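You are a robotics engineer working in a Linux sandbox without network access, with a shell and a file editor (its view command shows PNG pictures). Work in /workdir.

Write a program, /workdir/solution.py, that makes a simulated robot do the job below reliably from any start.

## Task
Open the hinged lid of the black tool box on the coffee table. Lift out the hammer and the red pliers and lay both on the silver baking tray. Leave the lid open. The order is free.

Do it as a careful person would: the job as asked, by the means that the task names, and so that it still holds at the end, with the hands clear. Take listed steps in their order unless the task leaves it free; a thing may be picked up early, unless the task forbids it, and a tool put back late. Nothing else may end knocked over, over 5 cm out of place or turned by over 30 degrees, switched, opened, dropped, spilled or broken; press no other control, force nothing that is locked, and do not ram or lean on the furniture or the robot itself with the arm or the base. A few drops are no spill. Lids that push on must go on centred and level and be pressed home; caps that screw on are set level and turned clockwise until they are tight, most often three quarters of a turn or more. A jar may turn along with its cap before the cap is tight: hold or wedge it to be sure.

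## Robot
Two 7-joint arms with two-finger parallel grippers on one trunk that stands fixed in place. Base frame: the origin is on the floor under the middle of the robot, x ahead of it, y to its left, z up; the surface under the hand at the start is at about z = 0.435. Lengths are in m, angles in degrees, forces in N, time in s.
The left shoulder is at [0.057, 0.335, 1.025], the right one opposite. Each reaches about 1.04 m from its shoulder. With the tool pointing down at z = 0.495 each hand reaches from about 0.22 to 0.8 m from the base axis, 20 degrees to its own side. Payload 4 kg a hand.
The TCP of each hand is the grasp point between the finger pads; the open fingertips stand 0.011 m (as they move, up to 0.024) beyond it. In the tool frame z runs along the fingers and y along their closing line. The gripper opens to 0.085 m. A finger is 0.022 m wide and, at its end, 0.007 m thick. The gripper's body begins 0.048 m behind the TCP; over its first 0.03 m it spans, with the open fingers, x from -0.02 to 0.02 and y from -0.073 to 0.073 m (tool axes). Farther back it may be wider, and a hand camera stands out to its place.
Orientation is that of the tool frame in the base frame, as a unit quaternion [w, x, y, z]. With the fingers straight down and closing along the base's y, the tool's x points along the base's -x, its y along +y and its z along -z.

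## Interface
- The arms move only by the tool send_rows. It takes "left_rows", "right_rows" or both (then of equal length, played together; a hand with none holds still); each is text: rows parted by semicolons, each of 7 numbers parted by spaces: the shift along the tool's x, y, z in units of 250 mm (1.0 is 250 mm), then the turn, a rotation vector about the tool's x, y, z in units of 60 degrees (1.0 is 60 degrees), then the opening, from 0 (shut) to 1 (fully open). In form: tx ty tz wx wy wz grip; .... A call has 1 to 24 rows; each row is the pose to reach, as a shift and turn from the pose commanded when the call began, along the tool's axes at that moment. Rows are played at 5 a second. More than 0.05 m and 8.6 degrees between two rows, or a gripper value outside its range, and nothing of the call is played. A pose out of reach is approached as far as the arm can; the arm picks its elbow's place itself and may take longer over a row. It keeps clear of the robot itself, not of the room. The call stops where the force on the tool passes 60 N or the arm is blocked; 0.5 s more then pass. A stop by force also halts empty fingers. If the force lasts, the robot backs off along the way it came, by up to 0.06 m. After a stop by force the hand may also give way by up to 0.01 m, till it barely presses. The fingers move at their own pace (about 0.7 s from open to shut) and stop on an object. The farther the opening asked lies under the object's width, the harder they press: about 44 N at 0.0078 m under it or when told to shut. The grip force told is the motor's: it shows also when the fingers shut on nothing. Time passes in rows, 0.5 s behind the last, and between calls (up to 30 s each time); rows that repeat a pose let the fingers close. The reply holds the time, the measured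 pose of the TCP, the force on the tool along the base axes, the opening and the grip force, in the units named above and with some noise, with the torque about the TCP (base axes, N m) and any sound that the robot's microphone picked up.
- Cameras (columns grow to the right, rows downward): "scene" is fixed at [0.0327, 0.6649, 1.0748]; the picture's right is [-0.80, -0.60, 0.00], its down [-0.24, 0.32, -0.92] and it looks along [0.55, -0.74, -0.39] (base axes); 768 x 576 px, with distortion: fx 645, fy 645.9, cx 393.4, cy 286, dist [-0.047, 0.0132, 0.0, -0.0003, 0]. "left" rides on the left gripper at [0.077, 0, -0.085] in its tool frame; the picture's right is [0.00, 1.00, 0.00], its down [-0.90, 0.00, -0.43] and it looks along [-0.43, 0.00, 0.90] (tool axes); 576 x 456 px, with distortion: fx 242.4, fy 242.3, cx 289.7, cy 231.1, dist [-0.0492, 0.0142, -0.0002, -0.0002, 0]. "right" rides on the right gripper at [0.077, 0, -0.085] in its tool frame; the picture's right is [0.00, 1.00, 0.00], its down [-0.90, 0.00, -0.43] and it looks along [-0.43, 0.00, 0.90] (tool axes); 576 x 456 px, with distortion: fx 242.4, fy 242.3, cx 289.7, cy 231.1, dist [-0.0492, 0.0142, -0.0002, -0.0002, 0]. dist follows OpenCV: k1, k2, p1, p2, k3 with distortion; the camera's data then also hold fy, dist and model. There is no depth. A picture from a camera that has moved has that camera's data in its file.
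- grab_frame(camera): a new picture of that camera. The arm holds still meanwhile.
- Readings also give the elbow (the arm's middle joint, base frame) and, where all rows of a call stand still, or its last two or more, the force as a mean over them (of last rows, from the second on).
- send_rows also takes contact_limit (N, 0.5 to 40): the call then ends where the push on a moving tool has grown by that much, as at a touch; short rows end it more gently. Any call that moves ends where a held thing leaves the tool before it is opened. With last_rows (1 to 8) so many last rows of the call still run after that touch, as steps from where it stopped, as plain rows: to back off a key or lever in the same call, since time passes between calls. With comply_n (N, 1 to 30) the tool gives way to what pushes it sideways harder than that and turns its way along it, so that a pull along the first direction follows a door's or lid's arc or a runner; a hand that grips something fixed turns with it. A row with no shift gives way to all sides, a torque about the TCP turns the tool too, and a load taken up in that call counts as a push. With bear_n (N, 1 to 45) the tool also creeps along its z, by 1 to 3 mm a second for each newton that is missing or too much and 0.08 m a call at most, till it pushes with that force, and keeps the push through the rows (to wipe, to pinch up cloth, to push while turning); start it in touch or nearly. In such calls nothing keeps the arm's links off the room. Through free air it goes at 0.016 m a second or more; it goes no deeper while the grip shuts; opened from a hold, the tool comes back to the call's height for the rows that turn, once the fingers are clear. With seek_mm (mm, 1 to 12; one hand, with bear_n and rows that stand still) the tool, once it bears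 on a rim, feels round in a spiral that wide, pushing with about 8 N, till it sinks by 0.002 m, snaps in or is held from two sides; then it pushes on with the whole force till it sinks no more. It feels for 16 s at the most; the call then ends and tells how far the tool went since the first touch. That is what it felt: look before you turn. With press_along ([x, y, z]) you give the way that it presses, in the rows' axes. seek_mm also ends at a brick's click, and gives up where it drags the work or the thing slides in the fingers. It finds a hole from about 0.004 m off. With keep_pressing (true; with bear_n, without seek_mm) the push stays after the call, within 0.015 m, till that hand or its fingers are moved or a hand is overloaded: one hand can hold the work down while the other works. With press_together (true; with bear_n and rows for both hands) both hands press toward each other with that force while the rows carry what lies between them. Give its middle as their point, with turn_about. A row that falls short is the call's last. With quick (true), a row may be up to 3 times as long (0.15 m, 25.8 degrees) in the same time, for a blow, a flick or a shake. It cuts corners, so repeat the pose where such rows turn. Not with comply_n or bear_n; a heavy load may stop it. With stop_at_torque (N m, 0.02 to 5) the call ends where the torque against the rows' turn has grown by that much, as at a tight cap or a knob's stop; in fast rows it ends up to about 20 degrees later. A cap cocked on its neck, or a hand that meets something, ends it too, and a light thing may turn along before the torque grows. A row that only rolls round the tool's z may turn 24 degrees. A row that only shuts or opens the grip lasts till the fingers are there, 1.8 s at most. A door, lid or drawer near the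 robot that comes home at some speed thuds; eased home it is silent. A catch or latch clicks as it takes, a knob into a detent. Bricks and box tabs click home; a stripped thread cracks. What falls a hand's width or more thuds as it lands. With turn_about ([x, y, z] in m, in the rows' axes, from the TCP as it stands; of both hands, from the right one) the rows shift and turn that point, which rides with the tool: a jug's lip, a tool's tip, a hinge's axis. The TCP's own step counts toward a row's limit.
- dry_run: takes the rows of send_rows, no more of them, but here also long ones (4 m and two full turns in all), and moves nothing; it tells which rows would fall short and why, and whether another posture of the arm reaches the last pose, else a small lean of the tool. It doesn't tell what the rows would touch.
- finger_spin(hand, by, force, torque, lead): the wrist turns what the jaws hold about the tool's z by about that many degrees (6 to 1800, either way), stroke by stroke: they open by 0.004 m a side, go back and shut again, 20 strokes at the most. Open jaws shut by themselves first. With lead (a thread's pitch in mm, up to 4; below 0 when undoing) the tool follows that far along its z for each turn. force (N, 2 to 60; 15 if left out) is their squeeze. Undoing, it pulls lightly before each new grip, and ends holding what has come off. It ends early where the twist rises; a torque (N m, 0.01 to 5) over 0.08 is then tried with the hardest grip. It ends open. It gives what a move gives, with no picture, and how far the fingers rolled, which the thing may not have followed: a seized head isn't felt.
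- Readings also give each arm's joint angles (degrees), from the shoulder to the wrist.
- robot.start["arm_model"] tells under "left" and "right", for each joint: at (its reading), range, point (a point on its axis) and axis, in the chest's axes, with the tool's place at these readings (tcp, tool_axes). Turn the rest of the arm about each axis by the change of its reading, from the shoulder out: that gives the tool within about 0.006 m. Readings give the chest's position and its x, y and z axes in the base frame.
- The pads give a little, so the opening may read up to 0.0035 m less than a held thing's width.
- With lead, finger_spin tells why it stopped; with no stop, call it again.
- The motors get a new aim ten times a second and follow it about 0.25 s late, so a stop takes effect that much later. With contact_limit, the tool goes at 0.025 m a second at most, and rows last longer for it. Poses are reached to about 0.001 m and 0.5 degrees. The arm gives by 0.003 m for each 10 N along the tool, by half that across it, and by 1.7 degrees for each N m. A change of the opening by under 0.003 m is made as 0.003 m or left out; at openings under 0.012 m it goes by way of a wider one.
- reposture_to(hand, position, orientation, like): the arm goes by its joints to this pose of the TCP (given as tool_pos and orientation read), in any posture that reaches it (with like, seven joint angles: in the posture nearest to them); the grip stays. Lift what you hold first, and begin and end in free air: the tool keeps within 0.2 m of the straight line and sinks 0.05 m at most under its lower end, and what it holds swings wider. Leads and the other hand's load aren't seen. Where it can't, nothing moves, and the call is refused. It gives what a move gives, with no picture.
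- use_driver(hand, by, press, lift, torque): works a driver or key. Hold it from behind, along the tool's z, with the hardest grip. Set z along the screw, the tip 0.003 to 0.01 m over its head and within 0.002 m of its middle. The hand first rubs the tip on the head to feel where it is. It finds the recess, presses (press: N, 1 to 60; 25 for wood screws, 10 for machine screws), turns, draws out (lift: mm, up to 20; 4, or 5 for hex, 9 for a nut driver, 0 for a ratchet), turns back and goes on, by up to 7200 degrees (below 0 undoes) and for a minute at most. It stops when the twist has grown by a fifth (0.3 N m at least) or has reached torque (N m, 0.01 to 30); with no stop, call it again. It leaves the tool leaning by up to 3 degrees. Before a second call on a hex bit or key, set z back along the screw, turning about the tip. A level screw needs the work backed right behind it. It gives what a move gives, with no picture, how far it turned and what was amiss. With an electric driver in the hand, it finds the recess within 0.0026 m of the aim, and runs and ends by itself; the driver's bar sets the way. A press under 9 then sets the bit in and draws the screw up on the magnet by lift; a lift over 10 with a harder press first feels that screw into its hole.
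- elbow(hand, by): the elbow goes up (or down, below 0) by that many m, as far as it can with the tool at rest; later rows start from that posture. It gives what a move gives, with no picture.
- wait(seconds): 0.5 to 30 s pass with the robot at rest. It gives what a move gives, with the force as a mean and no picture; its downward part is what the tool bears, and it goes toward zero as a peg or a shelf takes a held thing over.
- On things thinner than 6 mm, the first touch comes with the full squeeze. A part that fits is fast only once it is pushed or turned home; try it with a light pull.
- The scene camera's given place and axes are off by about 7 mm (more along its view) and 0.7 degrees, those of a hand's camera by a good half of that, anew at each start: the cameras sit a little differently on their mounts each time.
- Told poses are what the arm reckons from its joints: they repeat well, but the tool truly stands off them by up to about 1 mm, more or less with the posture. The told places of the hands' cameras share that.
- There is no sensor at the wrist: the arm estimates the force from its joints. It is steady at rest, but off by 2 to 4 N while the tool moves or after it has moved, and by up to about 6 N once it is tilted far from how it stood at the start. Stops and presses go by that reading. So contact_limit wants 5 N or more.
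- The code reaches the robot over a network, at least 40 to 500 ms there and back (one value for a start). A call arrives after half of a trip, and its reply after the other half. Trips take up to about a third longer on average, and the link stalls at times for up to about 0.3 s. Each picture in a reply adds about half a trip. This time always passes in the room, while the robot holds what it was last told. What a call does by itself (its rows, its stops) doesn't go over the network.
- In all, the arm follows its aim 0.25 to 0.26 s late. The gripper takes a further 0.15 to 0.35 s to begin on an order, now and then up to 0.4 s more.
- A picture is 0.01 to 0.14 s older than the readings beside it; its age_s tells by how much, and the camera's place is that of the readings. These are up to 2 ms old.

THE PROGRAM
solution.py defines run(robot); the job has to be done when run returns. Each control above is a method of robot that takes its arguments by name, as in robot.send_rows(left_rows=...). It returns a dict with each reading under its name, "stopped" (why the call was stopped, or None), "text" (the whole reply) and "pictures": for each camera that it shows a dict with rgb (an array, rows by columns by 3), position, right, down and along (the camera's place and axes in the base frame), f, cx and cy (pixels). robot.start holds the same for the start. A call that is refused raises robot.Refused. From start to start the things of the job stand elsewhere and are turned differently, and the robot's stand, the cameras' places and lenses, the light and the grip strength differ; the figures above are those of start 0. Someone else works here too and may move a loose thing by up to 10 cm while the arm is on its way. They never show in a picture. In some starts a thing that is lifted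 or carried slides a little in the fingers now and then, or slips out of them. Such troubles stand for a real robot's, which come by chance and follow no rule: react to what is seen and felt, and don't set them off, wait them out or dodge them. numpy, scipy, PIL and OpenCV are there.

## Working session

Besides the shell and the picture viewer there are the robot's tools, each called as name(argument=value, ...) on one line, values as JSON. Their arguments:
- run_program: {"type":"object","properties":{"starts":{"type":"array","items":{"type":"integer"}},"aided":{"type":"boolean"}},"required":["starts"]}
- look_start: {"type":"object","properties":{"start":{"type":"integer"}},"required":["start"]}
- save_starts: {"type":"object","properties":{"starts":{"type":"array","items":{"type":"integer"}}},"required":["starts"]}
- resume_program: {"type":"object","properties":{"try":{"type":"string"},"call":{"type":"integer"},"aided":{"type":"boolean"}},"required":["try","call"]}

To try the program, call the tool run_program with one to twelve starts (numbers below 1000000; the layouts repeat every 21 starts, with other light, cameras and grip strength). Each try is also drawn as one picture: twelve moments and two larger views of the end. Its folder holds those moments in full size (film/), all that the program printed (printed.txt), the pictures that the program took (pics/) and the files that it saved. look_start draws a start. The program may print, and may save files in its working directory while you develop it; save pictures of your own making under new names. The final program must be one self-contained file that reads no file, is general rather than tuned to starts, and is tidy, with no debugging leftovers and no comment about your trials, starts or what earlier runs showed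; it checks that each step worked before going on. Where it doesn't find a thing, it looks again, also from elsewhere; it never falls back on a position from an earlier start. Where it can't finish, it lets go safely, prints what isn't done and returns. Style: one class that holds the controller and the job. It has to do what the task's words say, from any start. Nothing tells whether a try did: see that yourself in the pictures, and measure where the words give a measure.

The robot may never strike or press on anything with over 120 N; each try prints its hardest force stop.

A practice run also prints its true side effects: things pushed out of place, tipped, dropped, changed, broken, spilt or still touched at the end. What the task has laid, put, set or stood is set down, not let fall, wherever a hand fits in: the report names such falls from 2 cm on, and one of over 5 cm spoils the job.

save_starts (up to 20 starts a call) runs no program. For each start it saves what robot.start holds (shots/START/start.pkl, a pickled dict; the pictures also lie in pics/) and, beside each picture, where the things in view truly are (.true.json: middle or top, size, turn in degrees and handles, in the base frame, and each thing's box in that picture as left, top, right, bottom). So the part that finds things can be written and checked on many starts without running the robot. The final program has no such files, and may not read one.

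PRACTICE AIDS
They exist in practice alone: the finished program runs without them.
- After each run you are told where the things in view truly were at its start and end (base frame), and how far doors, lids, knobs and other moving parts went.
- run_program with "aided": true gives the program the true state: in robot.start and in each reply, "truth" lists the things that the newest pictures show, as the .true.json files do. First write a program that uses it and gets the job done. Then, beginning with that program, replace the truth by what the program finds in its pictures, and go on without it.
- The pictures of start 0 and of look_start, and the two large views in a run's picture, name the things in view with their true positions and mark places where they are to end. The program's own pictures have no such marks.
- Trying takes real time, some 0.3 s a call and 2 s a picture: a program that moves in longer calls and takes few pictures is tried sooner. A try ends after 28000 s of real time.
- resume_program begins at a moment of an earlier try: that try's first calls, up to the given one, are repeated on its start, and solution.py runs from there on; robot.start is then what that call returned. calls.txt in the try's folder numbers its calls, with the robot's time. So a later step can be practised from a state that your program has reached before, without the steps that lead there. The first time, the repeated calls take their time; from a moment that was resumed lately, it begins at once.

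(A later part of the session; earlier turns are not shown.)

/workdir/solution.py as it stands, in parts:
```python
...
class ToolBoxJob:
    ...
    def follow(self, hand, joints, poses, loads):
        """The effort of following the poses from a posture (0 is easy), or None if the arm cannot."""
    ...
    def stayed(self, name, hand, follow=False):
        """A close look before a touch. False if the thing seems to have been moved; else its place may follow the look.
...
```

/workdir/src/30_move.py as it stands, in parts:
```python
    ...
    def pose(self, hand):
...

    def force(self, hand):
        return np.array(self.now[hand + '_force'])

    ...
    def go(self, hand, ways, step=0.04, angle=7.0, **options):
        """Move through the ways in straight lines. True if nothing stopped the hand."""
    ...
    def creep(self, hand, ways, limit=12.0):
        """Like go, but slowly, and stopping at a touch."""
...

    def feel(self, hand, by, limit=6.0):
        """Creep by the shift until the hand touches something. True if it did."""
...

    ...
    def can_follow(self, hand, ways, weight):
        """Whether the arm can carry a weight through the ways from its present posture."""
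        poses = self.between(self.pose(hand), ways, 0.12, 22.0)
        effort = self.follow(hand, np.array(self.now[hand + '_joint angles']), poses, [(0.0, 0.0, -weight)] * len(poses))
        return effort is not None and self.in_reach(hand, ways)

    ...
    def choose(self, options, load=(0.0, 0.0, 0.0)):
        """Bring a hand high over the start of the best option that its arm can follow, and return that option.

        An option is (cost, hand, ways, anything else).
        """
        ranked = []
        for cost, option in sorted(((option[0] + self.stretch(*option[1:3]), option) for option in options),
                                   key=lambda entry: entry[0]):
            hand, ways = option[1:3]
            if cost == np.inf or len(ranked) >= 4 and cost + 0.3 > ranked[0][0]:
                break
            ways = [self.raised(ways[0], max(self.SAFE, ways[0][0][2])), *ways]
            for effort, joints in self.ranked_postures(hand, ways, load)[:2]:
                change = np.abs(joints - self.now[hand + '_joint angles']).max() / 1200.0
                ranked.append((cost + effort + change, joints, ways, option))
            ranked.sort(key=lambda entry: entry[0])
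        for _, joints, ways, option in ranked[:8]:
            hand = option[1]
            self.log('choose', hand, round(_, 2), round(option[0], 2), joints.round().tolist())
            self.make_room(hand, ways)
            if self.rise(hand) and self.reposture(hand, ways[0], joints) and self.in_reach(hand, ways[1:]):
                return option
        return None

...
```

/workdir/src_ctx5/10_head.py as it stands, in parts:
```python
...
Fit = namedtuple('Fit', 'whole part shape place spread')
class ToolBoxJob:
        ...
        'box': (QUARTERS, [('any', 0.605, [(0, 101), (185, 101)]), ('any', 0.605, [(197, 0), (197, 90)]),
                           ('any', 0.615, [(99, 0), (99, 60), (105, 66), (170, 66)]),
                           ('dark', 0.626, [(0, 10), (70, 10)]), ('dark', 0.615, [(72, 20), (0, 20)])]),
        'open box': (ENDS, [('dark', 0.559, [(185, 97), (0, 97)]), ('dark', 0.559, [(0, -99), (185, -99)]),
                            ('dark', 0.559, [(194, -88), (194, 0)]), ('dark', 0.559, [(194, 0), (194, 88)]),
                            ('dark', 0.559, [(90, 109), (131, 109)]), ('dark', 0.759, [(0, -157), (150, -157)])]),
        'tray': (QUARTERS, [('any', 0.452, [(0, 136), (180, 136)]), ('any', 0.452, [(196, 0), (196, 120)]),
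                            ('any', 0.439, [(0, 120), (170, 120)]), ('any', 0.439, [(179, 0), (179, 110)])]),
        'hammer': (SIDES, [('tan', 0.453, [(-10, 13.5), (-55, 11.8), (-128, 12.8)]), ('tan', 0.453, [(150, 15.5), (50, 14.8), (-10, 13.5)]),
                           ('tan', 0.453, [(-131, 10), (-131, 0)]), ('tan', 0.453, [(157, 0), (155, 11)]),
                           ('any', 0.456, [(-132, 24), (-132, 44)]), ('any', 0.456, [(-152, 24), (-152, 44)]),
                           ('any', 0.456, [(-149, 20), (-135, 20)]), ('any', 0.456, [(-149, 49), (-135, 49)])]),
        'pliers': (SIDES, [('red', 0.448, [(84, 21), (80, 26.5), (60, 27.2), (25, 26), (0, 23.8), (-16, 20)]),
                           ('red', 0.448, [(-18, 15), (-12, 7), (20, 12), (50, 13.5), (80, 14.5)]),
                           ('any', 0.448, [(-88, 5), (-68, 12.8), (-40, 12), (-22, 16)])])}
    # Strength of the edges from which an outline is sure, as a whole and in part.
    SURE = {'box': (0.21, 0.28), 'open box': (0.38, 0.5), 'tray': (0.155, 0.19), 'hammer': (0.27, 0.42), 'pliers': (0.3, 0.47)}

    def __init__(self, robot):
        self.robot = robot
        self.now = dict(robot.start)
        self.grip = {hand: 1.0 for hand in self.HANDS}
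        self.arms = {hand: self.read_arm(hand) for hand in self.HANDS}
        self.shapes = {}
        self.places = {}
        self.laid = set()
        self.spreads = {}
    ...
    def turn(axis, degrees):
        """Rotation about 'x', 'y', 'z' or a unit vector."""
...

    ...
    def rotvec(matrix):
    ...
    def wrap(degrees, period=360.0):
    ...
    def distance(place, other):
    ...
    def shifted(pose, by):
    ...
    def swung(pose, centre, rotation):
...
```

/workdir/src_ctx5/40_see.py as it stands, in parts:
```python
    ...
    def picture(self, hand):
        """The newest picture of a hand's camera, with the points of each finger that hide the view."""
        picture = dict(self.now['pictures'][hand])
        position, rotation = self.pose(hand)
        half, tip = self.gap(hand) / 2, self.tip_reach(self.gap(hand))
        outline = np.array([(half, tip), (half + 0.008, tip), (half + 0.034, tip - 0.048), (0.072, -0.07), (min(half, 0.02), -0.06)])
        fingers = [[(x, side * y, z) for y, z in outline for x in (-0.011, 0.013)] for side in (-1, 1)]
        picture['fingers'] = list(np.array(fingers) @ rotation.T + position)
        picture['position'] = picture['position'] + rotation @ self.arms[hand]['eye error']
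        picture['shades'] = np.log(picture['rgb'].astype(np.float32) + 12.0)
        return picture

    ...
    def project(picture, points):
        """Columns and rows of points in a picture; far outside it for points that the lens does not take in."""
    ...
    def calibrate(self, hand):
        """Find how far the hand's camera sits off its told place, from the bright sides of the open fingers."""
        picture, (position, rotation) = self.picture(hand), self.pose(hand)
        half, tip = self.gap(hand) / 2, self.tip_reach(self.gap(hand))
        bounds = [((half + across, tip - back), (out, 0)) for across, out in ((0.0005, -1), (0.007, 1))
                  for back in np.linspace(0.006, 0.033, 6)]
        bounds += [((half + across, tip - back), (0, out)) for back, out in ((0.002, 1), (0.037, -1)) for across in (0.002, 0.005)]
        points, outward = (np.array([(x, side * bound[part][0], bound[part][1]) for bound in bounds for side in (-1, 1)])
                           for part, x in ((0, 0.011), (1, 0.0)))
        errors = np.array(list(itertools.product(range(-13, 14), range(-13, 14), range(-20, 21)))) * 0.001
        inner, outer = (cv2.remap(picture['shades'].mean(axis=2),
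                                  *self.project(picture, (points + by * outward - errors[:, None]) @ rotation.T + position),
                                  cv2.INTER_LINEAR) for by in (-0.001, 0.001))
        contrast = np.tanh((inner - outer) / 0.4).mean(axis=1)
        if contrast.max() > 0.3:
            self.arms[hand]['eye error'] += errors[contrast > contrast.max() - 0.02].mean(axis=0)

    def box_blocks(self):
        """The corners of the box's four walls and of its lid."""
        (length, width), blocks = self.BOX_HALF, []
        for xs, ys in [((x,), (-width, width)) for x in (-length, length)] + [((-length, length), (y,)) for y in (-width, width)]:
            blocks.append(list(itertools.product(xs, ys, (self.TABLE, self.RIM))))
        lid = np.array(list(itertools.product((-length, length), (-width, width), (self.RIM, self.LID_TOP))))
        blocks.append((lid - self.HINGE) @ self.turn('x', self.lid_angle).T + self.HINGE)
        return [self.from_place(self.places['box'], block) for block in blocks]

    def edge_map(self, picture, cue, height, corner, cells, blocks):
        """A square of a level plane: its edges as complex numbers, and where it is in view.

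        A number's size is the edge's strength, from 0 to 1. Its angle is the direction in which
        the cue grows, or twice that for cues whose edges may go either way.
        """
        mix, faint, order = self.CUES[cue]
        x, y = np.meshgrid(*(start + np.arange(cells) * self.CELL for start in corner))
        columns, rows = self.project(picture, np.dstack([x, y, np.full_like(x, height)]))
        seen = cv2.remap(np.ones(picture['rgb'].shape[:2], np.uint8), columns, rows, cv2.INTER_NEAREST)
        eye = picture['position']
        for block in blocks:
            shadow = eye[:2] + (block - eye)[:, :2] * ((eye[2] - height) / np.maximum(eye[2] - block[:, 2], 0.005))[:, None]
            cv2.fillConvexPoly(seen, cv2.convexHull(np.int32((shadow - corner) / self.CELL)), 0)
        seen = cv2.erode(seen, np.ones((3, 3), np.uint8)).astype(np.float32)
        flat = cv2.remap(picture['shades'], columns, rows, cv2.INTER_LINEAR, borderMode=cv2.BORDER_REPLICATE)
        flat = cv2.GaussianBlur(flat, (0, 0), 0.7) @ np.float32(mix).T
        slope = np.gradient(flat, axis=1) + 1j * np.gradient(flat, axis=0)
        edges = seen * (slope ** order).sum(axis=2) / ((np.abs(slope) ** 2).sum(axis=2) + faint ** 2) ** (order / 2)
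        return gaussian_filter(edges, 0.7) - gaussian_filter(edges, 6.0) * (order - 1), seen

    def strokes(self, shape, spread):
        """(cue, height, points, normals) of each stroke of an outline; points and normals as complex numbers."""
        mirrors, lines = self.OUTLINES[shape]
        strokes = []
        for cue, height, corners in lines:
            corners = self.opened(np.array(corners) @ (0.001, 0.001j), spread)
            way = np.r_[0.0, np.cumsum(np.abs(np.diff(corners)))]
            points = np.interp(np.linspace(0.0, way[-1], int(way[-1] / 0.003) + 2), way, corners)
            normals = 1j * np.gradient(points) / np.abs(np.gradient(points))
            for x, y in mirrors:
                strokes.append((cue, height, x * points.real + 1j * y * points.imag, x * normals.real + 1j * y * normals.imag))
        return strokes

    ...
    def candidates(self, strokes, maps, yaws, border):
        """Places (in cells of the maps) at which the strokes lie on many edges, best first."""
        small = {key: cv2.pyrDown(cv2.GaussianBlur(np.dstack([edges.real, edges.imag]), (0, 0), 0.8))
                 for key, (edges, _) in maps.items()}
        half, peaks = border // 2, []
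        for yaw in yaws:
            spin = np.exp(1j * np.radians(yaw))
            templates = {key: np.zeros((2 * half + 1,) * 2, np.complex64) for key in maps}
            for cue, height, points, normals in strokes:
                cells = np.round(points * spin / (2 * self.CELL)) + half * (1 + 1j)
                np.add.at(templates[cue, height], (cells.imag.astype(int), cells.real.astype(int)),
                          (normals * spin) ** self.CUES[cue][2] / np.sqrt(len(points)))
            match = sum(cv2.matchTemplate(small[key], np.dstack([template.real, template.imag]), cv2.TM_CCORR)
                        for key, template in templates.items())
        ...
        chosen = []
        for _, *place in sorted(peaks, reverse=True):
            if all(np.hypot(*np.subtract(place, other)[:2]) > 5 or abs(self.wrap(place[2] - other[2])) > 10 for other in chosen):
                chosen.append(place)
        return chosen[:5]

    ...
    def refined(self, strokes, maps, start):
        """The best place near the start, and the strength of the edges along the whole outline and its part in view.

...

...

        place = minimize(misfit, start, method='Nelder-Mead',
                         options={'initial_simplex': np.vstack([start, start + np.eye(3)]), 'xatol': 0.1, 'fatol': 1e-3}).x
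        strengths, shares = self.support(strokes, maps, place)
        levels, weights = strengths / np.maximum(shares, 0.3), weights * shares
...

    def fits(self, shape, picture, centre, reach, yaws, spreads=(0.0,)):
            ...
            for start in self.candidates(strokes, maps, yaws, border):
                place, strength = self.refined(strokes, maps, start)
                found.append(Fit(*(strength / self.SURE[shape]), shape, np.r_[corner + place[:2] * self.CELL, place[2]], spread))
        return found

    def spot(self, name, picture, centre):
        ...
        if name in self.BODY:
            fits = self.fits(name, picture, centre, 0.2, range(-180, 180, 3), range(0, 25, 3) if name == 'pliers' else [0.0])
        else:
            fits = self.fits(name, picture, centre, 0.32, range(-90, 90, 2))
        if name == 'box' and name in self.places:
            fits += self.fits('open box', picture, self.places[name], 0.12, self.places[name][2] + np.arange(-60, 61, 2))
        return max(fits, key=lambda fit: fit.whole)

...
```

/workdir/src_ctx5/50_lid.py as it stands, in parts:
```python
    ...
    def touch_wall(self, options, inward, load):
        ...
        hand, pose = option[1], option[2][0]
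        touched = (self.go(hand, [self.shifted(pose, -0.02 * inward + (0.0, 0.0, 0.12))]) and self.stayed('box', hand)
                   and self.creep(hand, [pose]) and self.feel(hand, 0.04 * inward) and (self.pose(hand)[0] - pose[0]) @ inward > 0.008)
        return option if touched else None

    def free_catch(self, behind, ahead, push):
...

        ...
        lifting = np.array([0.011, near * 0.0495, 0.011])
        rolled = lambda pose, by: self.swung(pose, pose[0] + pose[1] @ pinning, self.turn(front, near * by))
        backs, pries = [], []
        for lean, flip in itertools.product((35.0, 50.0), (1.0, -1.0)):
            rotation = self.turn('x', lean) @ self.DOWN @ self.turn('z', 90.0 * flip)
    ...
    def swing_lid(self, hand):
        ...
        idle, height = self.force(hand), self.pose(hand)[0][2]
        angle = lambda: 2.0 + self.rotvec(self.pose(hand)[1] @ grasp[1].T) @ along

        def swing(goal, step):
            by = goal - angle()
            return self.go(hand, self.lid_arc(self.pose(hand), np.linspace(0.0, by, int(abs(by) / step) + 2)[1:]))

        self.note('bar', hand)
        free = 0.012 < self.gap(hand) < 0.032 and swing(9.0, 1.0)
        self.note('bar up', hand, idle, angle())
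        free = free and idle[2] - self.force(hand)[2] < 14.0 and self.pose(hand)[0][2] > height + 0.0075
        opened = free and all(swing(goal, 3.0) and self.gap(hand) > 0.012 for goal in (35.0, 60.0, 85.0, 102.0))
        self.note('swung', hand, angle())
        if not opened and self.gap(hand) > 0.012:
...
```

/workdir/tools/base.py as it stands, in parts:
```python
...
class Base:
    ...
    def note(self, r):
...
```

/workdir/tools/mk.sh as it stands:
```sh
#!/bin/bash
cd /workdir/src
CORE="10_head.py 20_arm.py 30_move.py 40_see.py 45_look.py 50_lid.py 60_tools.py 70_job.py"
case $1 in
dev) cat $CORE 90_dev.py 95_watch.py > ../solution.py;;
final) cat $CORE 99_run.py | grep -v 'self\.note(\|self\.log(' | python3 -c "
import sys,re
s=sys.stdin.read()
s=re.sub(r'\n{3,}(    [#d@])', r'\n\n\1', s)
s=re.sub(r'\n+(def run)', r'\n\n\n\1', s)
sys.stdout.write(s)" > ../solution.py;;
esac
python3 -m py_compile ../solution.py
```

```bash
cd /workdir; python3 - <<'E'
def rep(p,*pairs):
    s=open(p).read()
    for a,b in pairs:
        assert s.count(a)==1,(p,a)
        s=s.replace(a,b)
    open(p,'w').write(s)
rep('src/10_head.py',
("""        'hammer': (SIDES, [('tan', 0.453, [(-10, 13.5), (-55, 11.8), (-128, 12.8)]), ('tan', 0.453, [(150, 15.5), (50, 14.8), (-10, 13.5)]),
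""","""        'hammer': (SIDES, [('tan', 0.453, [(-10, 13.5), (-55, 11.8), (-128, 12.8)]),
                           ('tan', 0.453, [(150, 15.5), (50, 14.8), (-10, 13.5)]),
"""),
("""    SURE = {'box': (0.21, 0.28), 'open box': (0.38, 0.5), 'tray': (0.155, 0.19), 'hammer': (0.27, 0.42), 'pliers': (0.3, 0.47)}
""","""    SURE = {'box': (0.21, 0.28), 'open box': (0.38, 0.5), 'tray': (0.155, 0.19),
            'hammer': (0.27, 0.42), 'pliers': (0.3, 0.45)}
"""))
rep('src/30_move.py',
("""        effort = self.follow(hand, np.array(self.now[hand + '_joint angles']), poses, [(0.0, 0.0, -weight)] * len(poses))
""","""        effort = self.follow(hand, self.joints(hand), poses, [(0.0, 0.0, -weight)] * len(poses))
"""),
("""    def force(self, hand):
""","""    def joints(self, hand):
        return np.array(self.now[hand + '_joint angles'])

    def force(self, hand):
"""),
("np.abs(joints - self.now[hand + '_joint angles']).max()","np.abs(joints - self.joints(hand)).max()"))
rep('src/40_see.py',
("""        outline = np.array([(half, tip), (half + 0.008, tip), (half + 0.034, tip - 0.048), (0.072, -0.07), (min(half, 0.02), -0.06)])
""","""        outline = [(half, tip), (half + 0.008, tip), (half + 0.034, tip - 0.048),
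                   (0.072, -0.07), (min(half, 0.02), -0.06)]
"""),
("""        bounds += [((half + across, tip - back), (0, out)) for back, out in ((0.002, 1), (0.037, -1)) for across in (0.002, 0.005)]
        points, outward = (np.array([(x, side * bound[part][0], bound[part][1]) for bound in bounds for side in (-1, 1)])
                           for part, x in ((0, 0.011), (1, 0.0)))
        errors = np.array(list(itertools.product(range(-13, 14), range(-13, 14), range(-20, 21)))) * 0.001
        inner, outer = (cv2.remap(picture['shades'].mean(axis=2),
                                  *self.project(picture, (points + by * outward - errors[:, None]) @ rotation.T + position),
                                  cv2.INTER_LINEAR) for by in (-0.001, 0.001))
        contrast = np.tanh((inner - outer) / 0.4).mean(axis=1)
""","""        bounds += [((half + across, tip - back), (0, out)) for back, out in ((0.002, 1), (0.037, -1))
                   for across in (0.002, 0.005)]
        points = np.array([(0.011, side * y, z) for (y, z), _ in bounds for side in (-1, 1)])
        outward = np.array([(0.0, side * y, z) for _, (y, z) in bounds for side in (-1, 1)])
        errors = np.array(list(itertools.product(range(-13, 14), range(-13, 14), range(-20, 21)))) * 0.001

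        def brightness(by):
            columns, rows = self.project(picture, (points + by * outward - errors[:, None]) @ rotation.T + position)
            return cv2.remap(picture['shades'].mean(axis=2), columns, rows, cv2.INTER_LINEAR)

        contrast = np.tanh((brightness(-0.001) - brightness(0.001)) / 0.4).mean(axis=1)
"""),
("""        (length, width), blocks = self.BOX_HALF, []
        for xs, ys in [((x,), (-width, width)) for x in (-length, length)] + [((-length, length), (y,)) for y in (-width, width)]:
            blocks.append(list(itertools.product(xs, ys, (self.TABLE, self.RIM))))
        lid = np.array(list(itertools.product((-length, length), (-width, width), (self.RIM, self.LID_TOP))))
""","""        xs, ys = ((-half, half) for half in self.BOX_HALF)
        walls = [((x,), ys) for x in xs] + [(xs, (y,)) for y in ys]
        blocks = [list(itertools.product(*wall, (self.TABLE, self.RIM))) for wall in walls]
        lid = np.array(list(itertools.product(xs, ys, (self.RIM, self.LID_TOP))))
"""),
("""            shadow = eye[:2] + (block - eye)[:, :2] * ((eye[2] - height) / np.maximum(eye[2] - block[:, 2], 0.005))[:, None]
""","""            shadow = eye[:2] + (block - eye)[:, :2] * (eye[2] - height) / np.maximum(eye[2] - block[:, 2:], 0.005)
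"""),
("""                strokes.append((cue, height, x * points.real + 1j * y * points.imag, x * normals.real + 1j * y * normals.imag))
""","""                strokes.append((cue, height, *(x * part.real + 1j * y * part.imag for part in (points, normals))))
"""),
("""            if all(np.hypot(*np.subtract(place, other)[:2]) > 5 or abs(self.wrap(place[2] - other[2])) > 10 for other in chosen):
""","""            if all(self.distance(place, other) > 5 or abs(self.wrap(place[2] - other[2])) > 10 for other in chosen):
"""),
("""        place = minimize(misfit, start, method='Nelder-Mead',
                         options={'initial_simplex': np.vstack([start, start + np.eye(3)]), 'xatol': 0.1, 'fatol': 1e-3}).x
""","""        options = {'initial_simplex': np.vstack([start, start + np.eye(3)]), 'xatol': 0.1, 'fatol': 1e-3}
        place = minimize(misfit, start, method='Nelder-Mead', options=options).x
"""),
("""                place, strength = self.refined(strokes, maps, start)
                found.append(Fit(*(strength / self.SURE[shape]), shape, np.r_[corner + place[:2] * self.CELL, place[2]], spread))
""","""                cell, strength = self.refined(strokes, maps, start)
                place = np.r_[corner + cell[:2] * self.CELL, cell[2]]
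                found.append(Fit(*(strength / self.SURE[shape]), shape, place, spread))
"""),
("""            fits = self.fits(name, picture, centre, 0.2, range(-180, 180, 3), range(0, 25, 3) if name == 'pliers' else [0.0])
""","""            spreads = range(0, 25, 3) if name == 'pliers' else [0.0]
            fits = self.fits(name, picture, centre, 0.2, range(-180, 180, 3), spreads)
"""),
("""            fits += self.fits('open box', picture, self.places[name], 0.12, self.places[name][2] + np.arange(-60, 61, 2))
""","""            last = self.places[name]
            fits += self.fits('open box', picture, last, 0.12, last[2] + np.arange(-60, 61, 2))
"""))
rep('src/50_lid.py',
("""        touched = (self.go(hand, [self.shifted(pose, -0.02 * inward + (0.0, 0.0, 0.12))]) and self.stayed('box', hand)
                   and self.creep(hand, [pose]) and self.feel(hand, 0.04 * inward) and (self.pose(hand)[0] - pose[0]) @ inward > 0.008)
""","""        touched = (self.go(hand, [self.shifted(pose, -0.02 * inward + (0.0, 0.0, 0.12))]) and self.stayed('box', hand)
                   and self.creep(hand, [pose]) and self.feel(hand, 0.04 * inward)
                   and (self.pose(hand)[0] - pose[0]) @ inward > 0.008)
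"""),
("""        rolled = lambda pose, by: self.swung(pose, pose[0] + pose[1] @ pinning, self.turn(front, near * by))
        backs, pries = [], []
""","""
        def rolled(pose, by):
            return self.swung(pose, pose[0] + pose[1] @ pinning, self.turn(front, near * by))

        backs, pries = [], []
"""),
("""        angle = lambda: 2.0 + self.rotvec(self.pose(hand)[1] @ grasp[1].T) @ along

        def swing(goal, step):
            by = goal - angle()
""","""
        def swing(goal, step):
            by = goal - 2.0 - self.rotvec(self.pose(hand)[1] @ grasp[1].T) @ along
"""),
("self.note('bar up', hand, idle, angle())","self.note('bar up', hand, idle)"),
("self.note('swung', hand, angle())","self.note('swung', hand)"))
E
tools/mk.sh final; awk 'length>120{print FILENAME": "FNR": "length}' solution.py; cat tools/x6.py; sed -n 1,30p tools/base.py
```

```text
from vv import *
import json,multiprocessing as mp
from off import build,Fake
def run(n):
    J=build('10_head.py','20_arm.py','30_move.py','40_see.py','45_look.py','60_tools.py','90_dev.py'); b=J(Fake(n))
    tr=sum((json.load(open(f)) if isinstance(json.load(open(f)),list) else json.load(open(f))['things'] for f in glob.glob('/workdir/shots/%d/pics/*.true.json'%n)),[])
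    T=truth_places({'truth':tr}); b.look_round()
    return [round(1000*b.distance(b.places[k],T[k])) for k in('box','tray')]+[b.lid_angle]
if __name__=='__main__':
    with mp.Pool(2) as P: print(P.map(run,range(40),1))
import numpy as np, cv2
from scipy.spatial.transform import Rotation as Rot

DOWN = np.array([[-1., 0, 0], [0, 1, 0], [0, 0, -1]]).T
def turn(axis, deg):
    v = np.zeros(3); v['xyz'.index(axis)] = np.radians(deg)
    return Rot.from_rotvec(v).as_matrix()

class Base:
    def __init__(self, robot):
        self.robot = robot
        self.now = dict(robot.start)
        self.grip = {'left': 1.0, 'right': 1.0}
    def note(self, r):
        self.now.update({k: v for k, v in r.items()})
        return r
    def pose(self, h):
        w, x, y, z = self.now[h + '_orientation']
        return np.array(self.now[h + '_tool_pos'], float), Rot.from_quat([x, y, z, w]).as_matrix()
    def rows(self, h, poses, grips):
        p0, R0 = self.pose(h)
        out = []
        for (p, R), g in zip(poses, grips):
            t = R0.T @ (p - p0) / 0.25
            w = np.degrees(Rot.from_matrix(R0.T @ R).as_rotvec()) / 60
            out.append(' '.join('%.5f' % v for v in (*t, *w, g)))
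        return ';'.join(out)
    def path(self, h, ways, step=0.04, ang=7.0):
        p0, R0 = self.pose(h)
        out = []
```

```bash
cd /workdir/tools; time python3 x6.py; cd ..; tools/mk.sh final; cp solution.py out/final_v1.py; md5sum solution.py; grep -n "note\|log(" solution.py | head
```

```text
[[9, 7, 0.0], [5, 2, 0.0], [8, 4, 0.0], [3, 2, 0.0], [4, 3, 0.0], [3, 1, 0.0], [4, 1, 0.0], [3, 2, 0.0], [3, 5, 0.0], [3, 2, 0.0], [4, 4, 0.0], [1, 4, 0.0], [8, 4, 0.0], [6, 4, 0.0], [6, 1, 0.0], [5, 4, 0.0], [1, 2, 0.0], [5, 4, 0.0], [6, 2, 0.0], [6, 3, 0.0], [2, 6, 0.0], [8, 3, 0.0], [4, 1, 0.0], [3, 3, 0.0], [1, 3, 0.0], [4, 4, 0.0], [6, 2, 0.0], [3, 4, 0.0], [6, 4, 0.0], [2, 2, 0.0], [4, 6, 0.0], [4, 6, 0.0], [2, 4, 0.0], [5, 3, 0.0], [2, 1, 0.0], [1, 6, 0.0], [8, 3, 0.0], [3, 1, 0.0], [2, 7, 0.0], [2, 4, 0.0]]
7e873c72ae348929a85244411e62d80b  solution.py
458:        picture['shades'] = np.log(picture['rgb'].astype(np.float32) + 12.0)
real	1m55.860s
user	3m45.956s
sys	0m2.582s
```

run_program(starts=[166,167,168,169,170,171,172,173,174,175,176,177], aided=false)

```text
start 166: the program ran to its end; ended at 464 s after 173 calls; force stops 0; side effects: none; picture: runs/033_start166/film.png
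truly, at the start (base frame, m): tool box lid middle [0.674, 0.061, 0.602], turned to -0.0 degrees (shut 0.0, open 105.0); baking tray middle [0.657, -0.27, 0.444], turned -12.0 degrees
truly, at the end (base frame, m): tool box lid middle [0.672, -0.122, 0.652], turned to 105.0 degrees (shut 0.0, open 105.0); hammer middle [0.65, -0.284, 0.455], turned -177.0 degrees; baking tray middle [0.657, -0.27, 0.444], turned -12.0 degrees; pliers middle [0.703, -0.33, 0.447], turned -168.0 degrees
truly, parts that move: tool box lid turns from 0 (shut) to 105 (open) degrees: -0 at the start, -0 to 105 on the way, 105 at the end
Done.

start 167: the program ran to its end; ended at 467 s after 197 calls; force stops 0; side effects: none; picture: runs/033_start167/film.png
truly, at the start (base frame, m): tool box lid middle [0.424, 0.061, 0.602], turned to -0.0 degrees (shut 0.0, open 105.0); baking tray middle [0.402, -0.23, 0.444], turned 7.0 degrees
truly, at the end (base frame, m): tool box lid middle [0.423, -0.119, 0.652], turned to 105.0 degrees (shut 0.0, open 105.0); hammer middle [0.403, -0.276, 0.455], turned -173.0 degrees; baking tray middle [0.402, -0.23, 0.444], turned 7.0 degrees; pliers middle [0.394, -0.201, 0.447], turned -159.0 degrees
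truly, parts that move: tool box lid turns from 0 (shut) to 105 (open) degrees: -0 at the start, -0 to 105 on the way, 105 at the end
Done.

start 168: the program ran to its end; ended at 621 s after 216 calls; force stops 0; side effects: none; picture: runs/033_start168/film.png
truly, at the start (base frame, m): tool box lid middle [0.406, 0.061, 0.602], turned to -0.0 degrees (shut 0.0, open 105.0); baking tray middle [0.59, -0.287, 0.444], turned -3.0 degrees
truly, at the end (base frame, m): tool box lid middle [0.403, -0.119, 0.652], turned to 105.0 degrees (shut 0.0, open 105.0); hammer middle [0.572, -0.316, 0.455], turned 177.0 degrees; baking tray middle [0.59, -0.287, 0.444], turned -3.0 degrees; pliers middle [0.615, -0.219, 0.447], turned -158.0 degrees
truly, parts that move: tool box lid turns from 0 (shut) to 105 (open) degrees: -0 at the start, -0 to 105 on the way, 105 at the end
Done.

start 169: the program ran to its end; ended at 565 s after 200 calls; force stops 0; side effects: none; picture: runs/033_start169/film.png
truly, at the start (base frame, m): tool box lid middle [0.572, 0.111, 0.602], turned to -0.0 degrees (shut 0.0, open 105.0); baking tray middle [0.384, -0.149, 0.444], turned -2.0 degrees
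truly, at the end (base frame, m): tool box lid middle [0.57, -0.068, 0.652], turned to 105.0 degrees (shut 0.0, open 105.0); hammer middle [0.378, -0.192, 0.455], turned 177.0 degrees; baking tray middle [0.384, -0.149, 0.444], turned -2.0 degrees; pliers middle [0.311, -0.067, 0.447], turned -165.0 degrees
truly, parts that move: tool box lid turns from 0 (shut) to 105 (open) degrees: -0 at the start, -0 to 105 on the way, 105 at the end
Done.

start 170: the program ran to its end; ended at 549 s after 205 calls; force stops 0; side effects: none; picture: runs/033_start170/film.png
truly, at the start (base frame, m): tool box lid middle [0.57, 0.065, 0.602], turned to -0.0 degrees (shut 0.0, open 105.0); baking tray middle [0.736, -0.235, 0.444], turned -9.0 degrees
truly, at the end (base frame, m): tool box lid middle [0.564, -0.107, 0.652], turned to 105.0 degrees (shut 0.0, open 105.0); hammer middle [0.719, -0.276, 0.455], turned 171.0 degrees; baking tray middle [0.736, -0.235, 0.444], turned -9.0 degrees; pliers middle [0.705, -0.191, 0.447], turned 171.0 degrees
truly, parts that move: tool box lid turns from 0 (shut) to 105 (open) degrees: -0 at the start, -0 to 105 on the way, 105 at the end
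Done.

start 171: the program ran to its end; ended at 480 s after 181 calls; force stops 0; side effects: none; picture: runs/033_start171/film.png
truly, at the start (base frame, m): tool box lid middle [0.572, 0.111, 0.602], turned to -0.0 degrees (shut 0.0, open 105.0); baking tray middle [0.398, -0.204, 0.444], turned 4.0 degrees
truly, at the end (base frame, m): tool box lid middle [0.566, -0.069, 0.652], turned to 105.0 degrees (shut 0.0, open 105.0); hammer middle [0.401, -0.247, 0.455], turned -176.0 degrees; baking tray middle [0.398, -0.204, 0.444], turned 4.0 degrees; pliers middle [0.392, -0.146, 0.447], turned -167.0 degrees
truly, parts that move: tool box lid turns from 0 (shut) to 105 (open) degrees: -0 at the start, -0 to 105 on the way, 105 at the end
Done.

start 172: the program ran to its end; ended at 474 s after 167 calls; force stops 0; side effects: none; picture: runs/033_start172/film.png
truly, at the start (base frame, m): tool box lid middle [0.694, 0.061, 0.602], turned to -0.0 degrees (shut 0.0, open 105.0); baking tray middle [0.611, -0.248, 0.444], turned -167.0 degrees
truly, at the end (base frame, m): tool box lid middle [0.694, -0.12, 0.652], turned to 105.0 degrees (shut 0.0, open 105.0); hammer middle [0.62, -0.292, 0.455], turned -168.0 degrees; baking tray middle [0.611, -0.248, 0.444], turned -167.0 degrees; pliers middle [0.552, -0.19, 0.447], turned -142.0 degrees
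truly, parts that move: tool box lid turns from 0 (shut) to 105 (open) degrees: -0 at the start, -0 to 105 on the way, 105 at the end
Done.

start 173: the program ran to its end; ended at 742 s after 248 calls; force stops 0; side effects: none; picture: runs/033_start173/film.png
truly, at the start (base frame, m): tool box lid middle [0.672, 0.061, 0.602], turned to -0.0 degrees (shut 0.0, open 105.0); baking tray middle [0.635, -0.267, 0.444], turned 172.0 degrees
truly, at the end (base frame, m): tool box lid middle [0.671, -0.12, 0.652], turned to 105.0 degrees (shut 0.0, open 105.0); hammer middle [0.632, -0.315, 0.455], turned 172.0 degrees; baking tray middle [0.635, -0.267, 0.444], turned 172.0 degrees; pliers middle [0.681, -0.237, 0.447], turned 172.0 degrees
truly, parts that move: tool box lid turns from 0 (shut) to 105 (open) degrees: -0 at the start, -0 to 105 on the way, 105 at the end
Done.

start 174: the program ran to its end; ended at 537 s after 174 calls; force stops 0; side effects: none; picture: runs/033_start174/film.png
truly, at the start (base frame, m): tool box lid middle [0.645, 0.111, 0.602], turned to -0.0 degrees (shut 0.0, open 105.0); baking tray middle [0.736, -0.205, 0.444], turned -12.0 degrees
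truly, at the end (base frame, m): tool box lid middle [0.64, -0.064, 0.652], turned to 105.0 degrees (shut 0.0, open 105.0); hammer middle [0.721, -0.245, 0.455], turned 168.0 degrees; baking tray middle [0.736, -0.205, 0.444], turned -13.0 degrees; pliers middle [0.741, -0.166, 0.447], turned 167.0 degrees
truly, parts that move: tool box lid turns from 0 (shut) to 105 (open) degrees: -0 at the start, -0 to 105 on the way, 105 at the end
Done.

start 175: the program ran to its end; ended at 510 s after 173 calls; force stops 0; side effects: none; picture: runs/033_start175/film.png
truly, at the start (base frame, m): tool box lid middle [0.57, 0.166, 0.602], turned to -0.0 degrees (shut 0.0, open 105.0); baking tray middle [0.497, -0.185, 0.444], turned -72.0 degrees
truly, at the end (base frame, m): tool box lid middle [0.567, -0.012, 0.652], turned to 105.0 degrees (shut 0.0, open 105.0); hammer middle [0.453, -0.203, 0.455], turned -72.0 degrees; baking tray middle [0.497, -0.185, 0.444], turned -72.0 degrees; pliers middle [0.526, -0.176, 0.447], turned -66.0 degrees
truly, parts that move: tool box lid turns from 0 (shut) to 105 (open) degrees: -0 at the start, -0 to 105 on the way, 105 at the end
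Done.

start 176: the program ran to its end; ended at 511 s after 173 calls; force stops 0; side effects: none; picture: runs/033_start176/film.png
truly, at the start (base frame, m): tool box lid middle [0.678, 0.061, 0.602], turned to -0.0 degrees (shut 0.0, open 105.0); baking tray middle [0.584, -0.257, 0.444], turned 3.0 degrees
truly, at the end (base frame, m): tool box lid middle [0.674, -0.116, 0.652], turned to 105.0 degrees (shut 0.0, open 105.0); hammer middle [0.587, -0.303, 0.455], turned -178.0 degrees; baking tray middle [0.584, -0.257, 0.444], turned 3.0 degrees; pliers middle [0.584, -0.22, 0.447], turned -177.0 degrees
truly, parts that move: tool box lid turns from 0 (shut) to 105 (open) degrees: -0 at the start, -0 to 105 on the way, 105 at the end
Done.

start 177: the program ran to its end; ended at 428 s after 161 calls; force stops 0; side effects: none; picture: runs/033_start177/film.png
truly, at the start (base frame, m): tool box lid middle [0.467, 0.111, 0.602], turned to -0.0 degrees (shut 0.0, open 105.0); baking tray middle [0.555, -0.169, 0.444], turned 2.0 degrees
truly, at the end (base frame, m): tool box lid middle [0.488, -0.064, 0.652], turned to 105.0 degrees (shut 0.0, open 105.0); hammer middle [0.553, -0.217, 0.455], turned -179.0 degrees; baking tray middle [0.555, -0.169, 0.444], turned 2.0 degrees; pliers middle [0.588, -0.132, 0.447], turned -178.0 degrees
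truly, parts that move: tool box lid turns from 0 (shut) to 105 (open) degrees: -0 at the start, -0 to 105 on the way, 105 at the end
Done.
```

```bash
cd /workdir; md5sum solution.py out/final_v1.py; ls runs/033_start169 runs/033_start169/film; for s in $(seq 166 177); do echo "$s: $(cat runs/033_start$s/printed.txt | tr '\n' ' ')"; done; head -20 runs/033_start173/calls.txt | cut -c1-200
```

```text
7e873c72ae348929a85244411e62d80b  solution.py
7e873c72ae348929a85244411e62d80b  out/final_v1.py
runs/033_start169:
calls.txt
film
film.png
pics
printed.txt
solution.py

runs/033_start169/film:
00_0s.png
01_41s.png
02_62s.png
03_87s.png
04_107s.png
05_155s.png
06_186s.png
07_250s.png
08_300s.png
09_378s.png
10_456s.png
11_565s.png
166: Done. 
167: Done. 
168: Done. 
169: Done. 
170: Done. 
171: Done. 
172: Done. 
173: Done. 
174: Done. 
175: Done. 
176: Done. 
177: Done. 
1 7.9 s reposture_to
2 8.2 s dry_run
3 9.3 s send_rows
4 9.6 s grab_frame
5 24.2 s reposture_to
6 24.5 s dry_run
7 27.0 s reposture_to
8 27.3 s dry_run
9 28.4 s send_rows
10 28.7 s grab_frame
11 32.2 s send_rows
12 43.4 s reposture_to
13 43.7 s dry_run
14 52.6 s reposture_to
15 52.9 s dry_run
16 54.7 s send_rows
17 55.0 s grab_frame
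18 61.0 s send_rows
19 62.0 s send_rows
20 65.8 s send_rows
```

View /workdir/runs/033_start169/film.png

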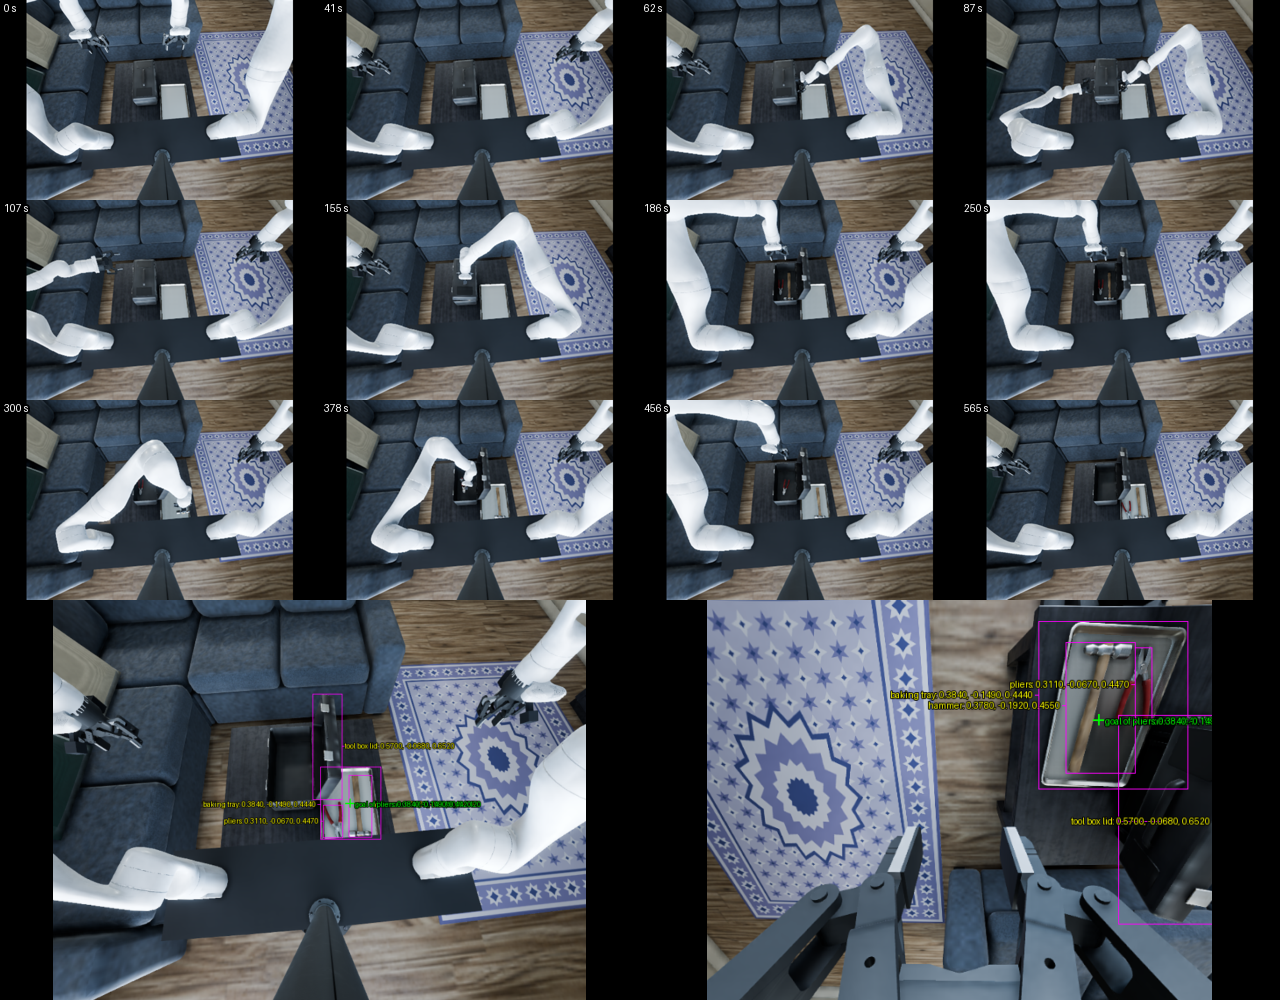

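View /workdir/runs/033_start177/film.png

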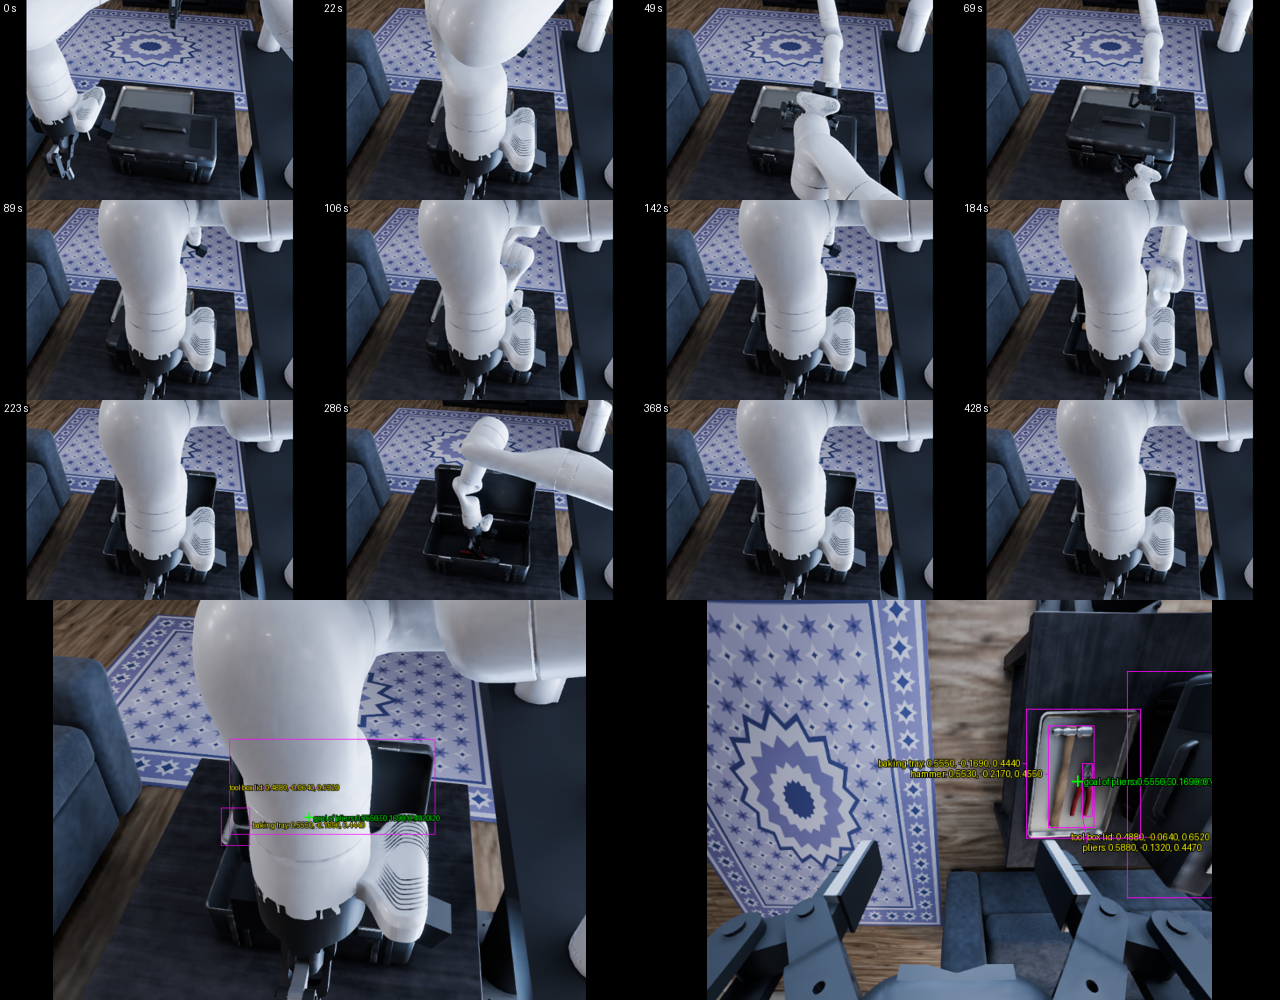

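```bash
cd /workdir; ls runs/033_start177/pics | head -60; sed -n 1,70p runs/033_start177/calls.txt | cut -c1-160 | paste - - - | column -t -s$'\t'; cat tools/mont.py
```

```text
000_left.json
000_left.png
000_right.json
000_right.png
000_scene.json
000_scene.png
005_right.json
005_right.png
012_right.json
012_right.png
019_right.json
019_right.png
030_left.json
030_left.png
052_right.json
052_right.png
058_right.json
058_right.png
078_right.json
078_right.png
082_right.json
082_right.png
089_right.json
089_right.png
094_right.json
094_right.png
102_right.json
102_right.png
116_right.json
116_right.png
120_right.json
120_right.png
128_left.json
128_left.png
133_left.json
133_left.png
147_left.json
147_left.png
155_right.json
155_right.png
160_right.json
160_right.png
168_right.json
168_right.png
180_right.json
180_right.png
185_right.json
185_right.png
189_right.json
189_right.png
193_right.json
193_right.png
import sys
from PIL import Image, ImageDraw
out=sys.argv[1]; cols=int(sys.argv[2]); w=int(sys.argv[3]); fs=sys.argv[4:]
h=int(w*0.79)
W=Image.new('RGB',(cols*w,((len(fs)+cols-1)//cols)*h))
for i,f in enumerate(fs):
    im=Image.open(f).convert('RGB'); s=min(w/im.width,h/im.height); im=im.resize((int(im.width*s),int(im.height*s)),Image.LANCZOS)
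    ImageDraw.Draw(im).text((4,4),'/'.join(f.split('/')[-3:]),fill=(255,255,0))
    W.paste(im,((i%cols)*w,(i//cols)*h))
W.save(out,quality=92)bash: column: command not found
```

```bash
cd /workdir; P=runs/033_start177/pics; python3 tools/mont.py out/m177.jpg 3 500 $P/012_right.png $P/019_right.png $P/030_left.png $P/052_right.png $P/058_right.png $P/078_right.png $P/082_right.png $P/120_right.png $P/168_right.png; cat tools/off.py
```

```text
import sys,pickle,time,itertools,numpy as np
sys.path.insert(0,'/workdir/tools')
from layouts import L
def build(*parts):
    ns={}; exec(compile(''.join(open('/workdir/src/'+p).read() for p in parts),'job','exec'),ns); return ns['ToolBoxJob']
class Fake:
    def __init__(s,n): s.start=pickle.load(open(f'/workdir/shots/{n}/start.pkl','rb'))
```

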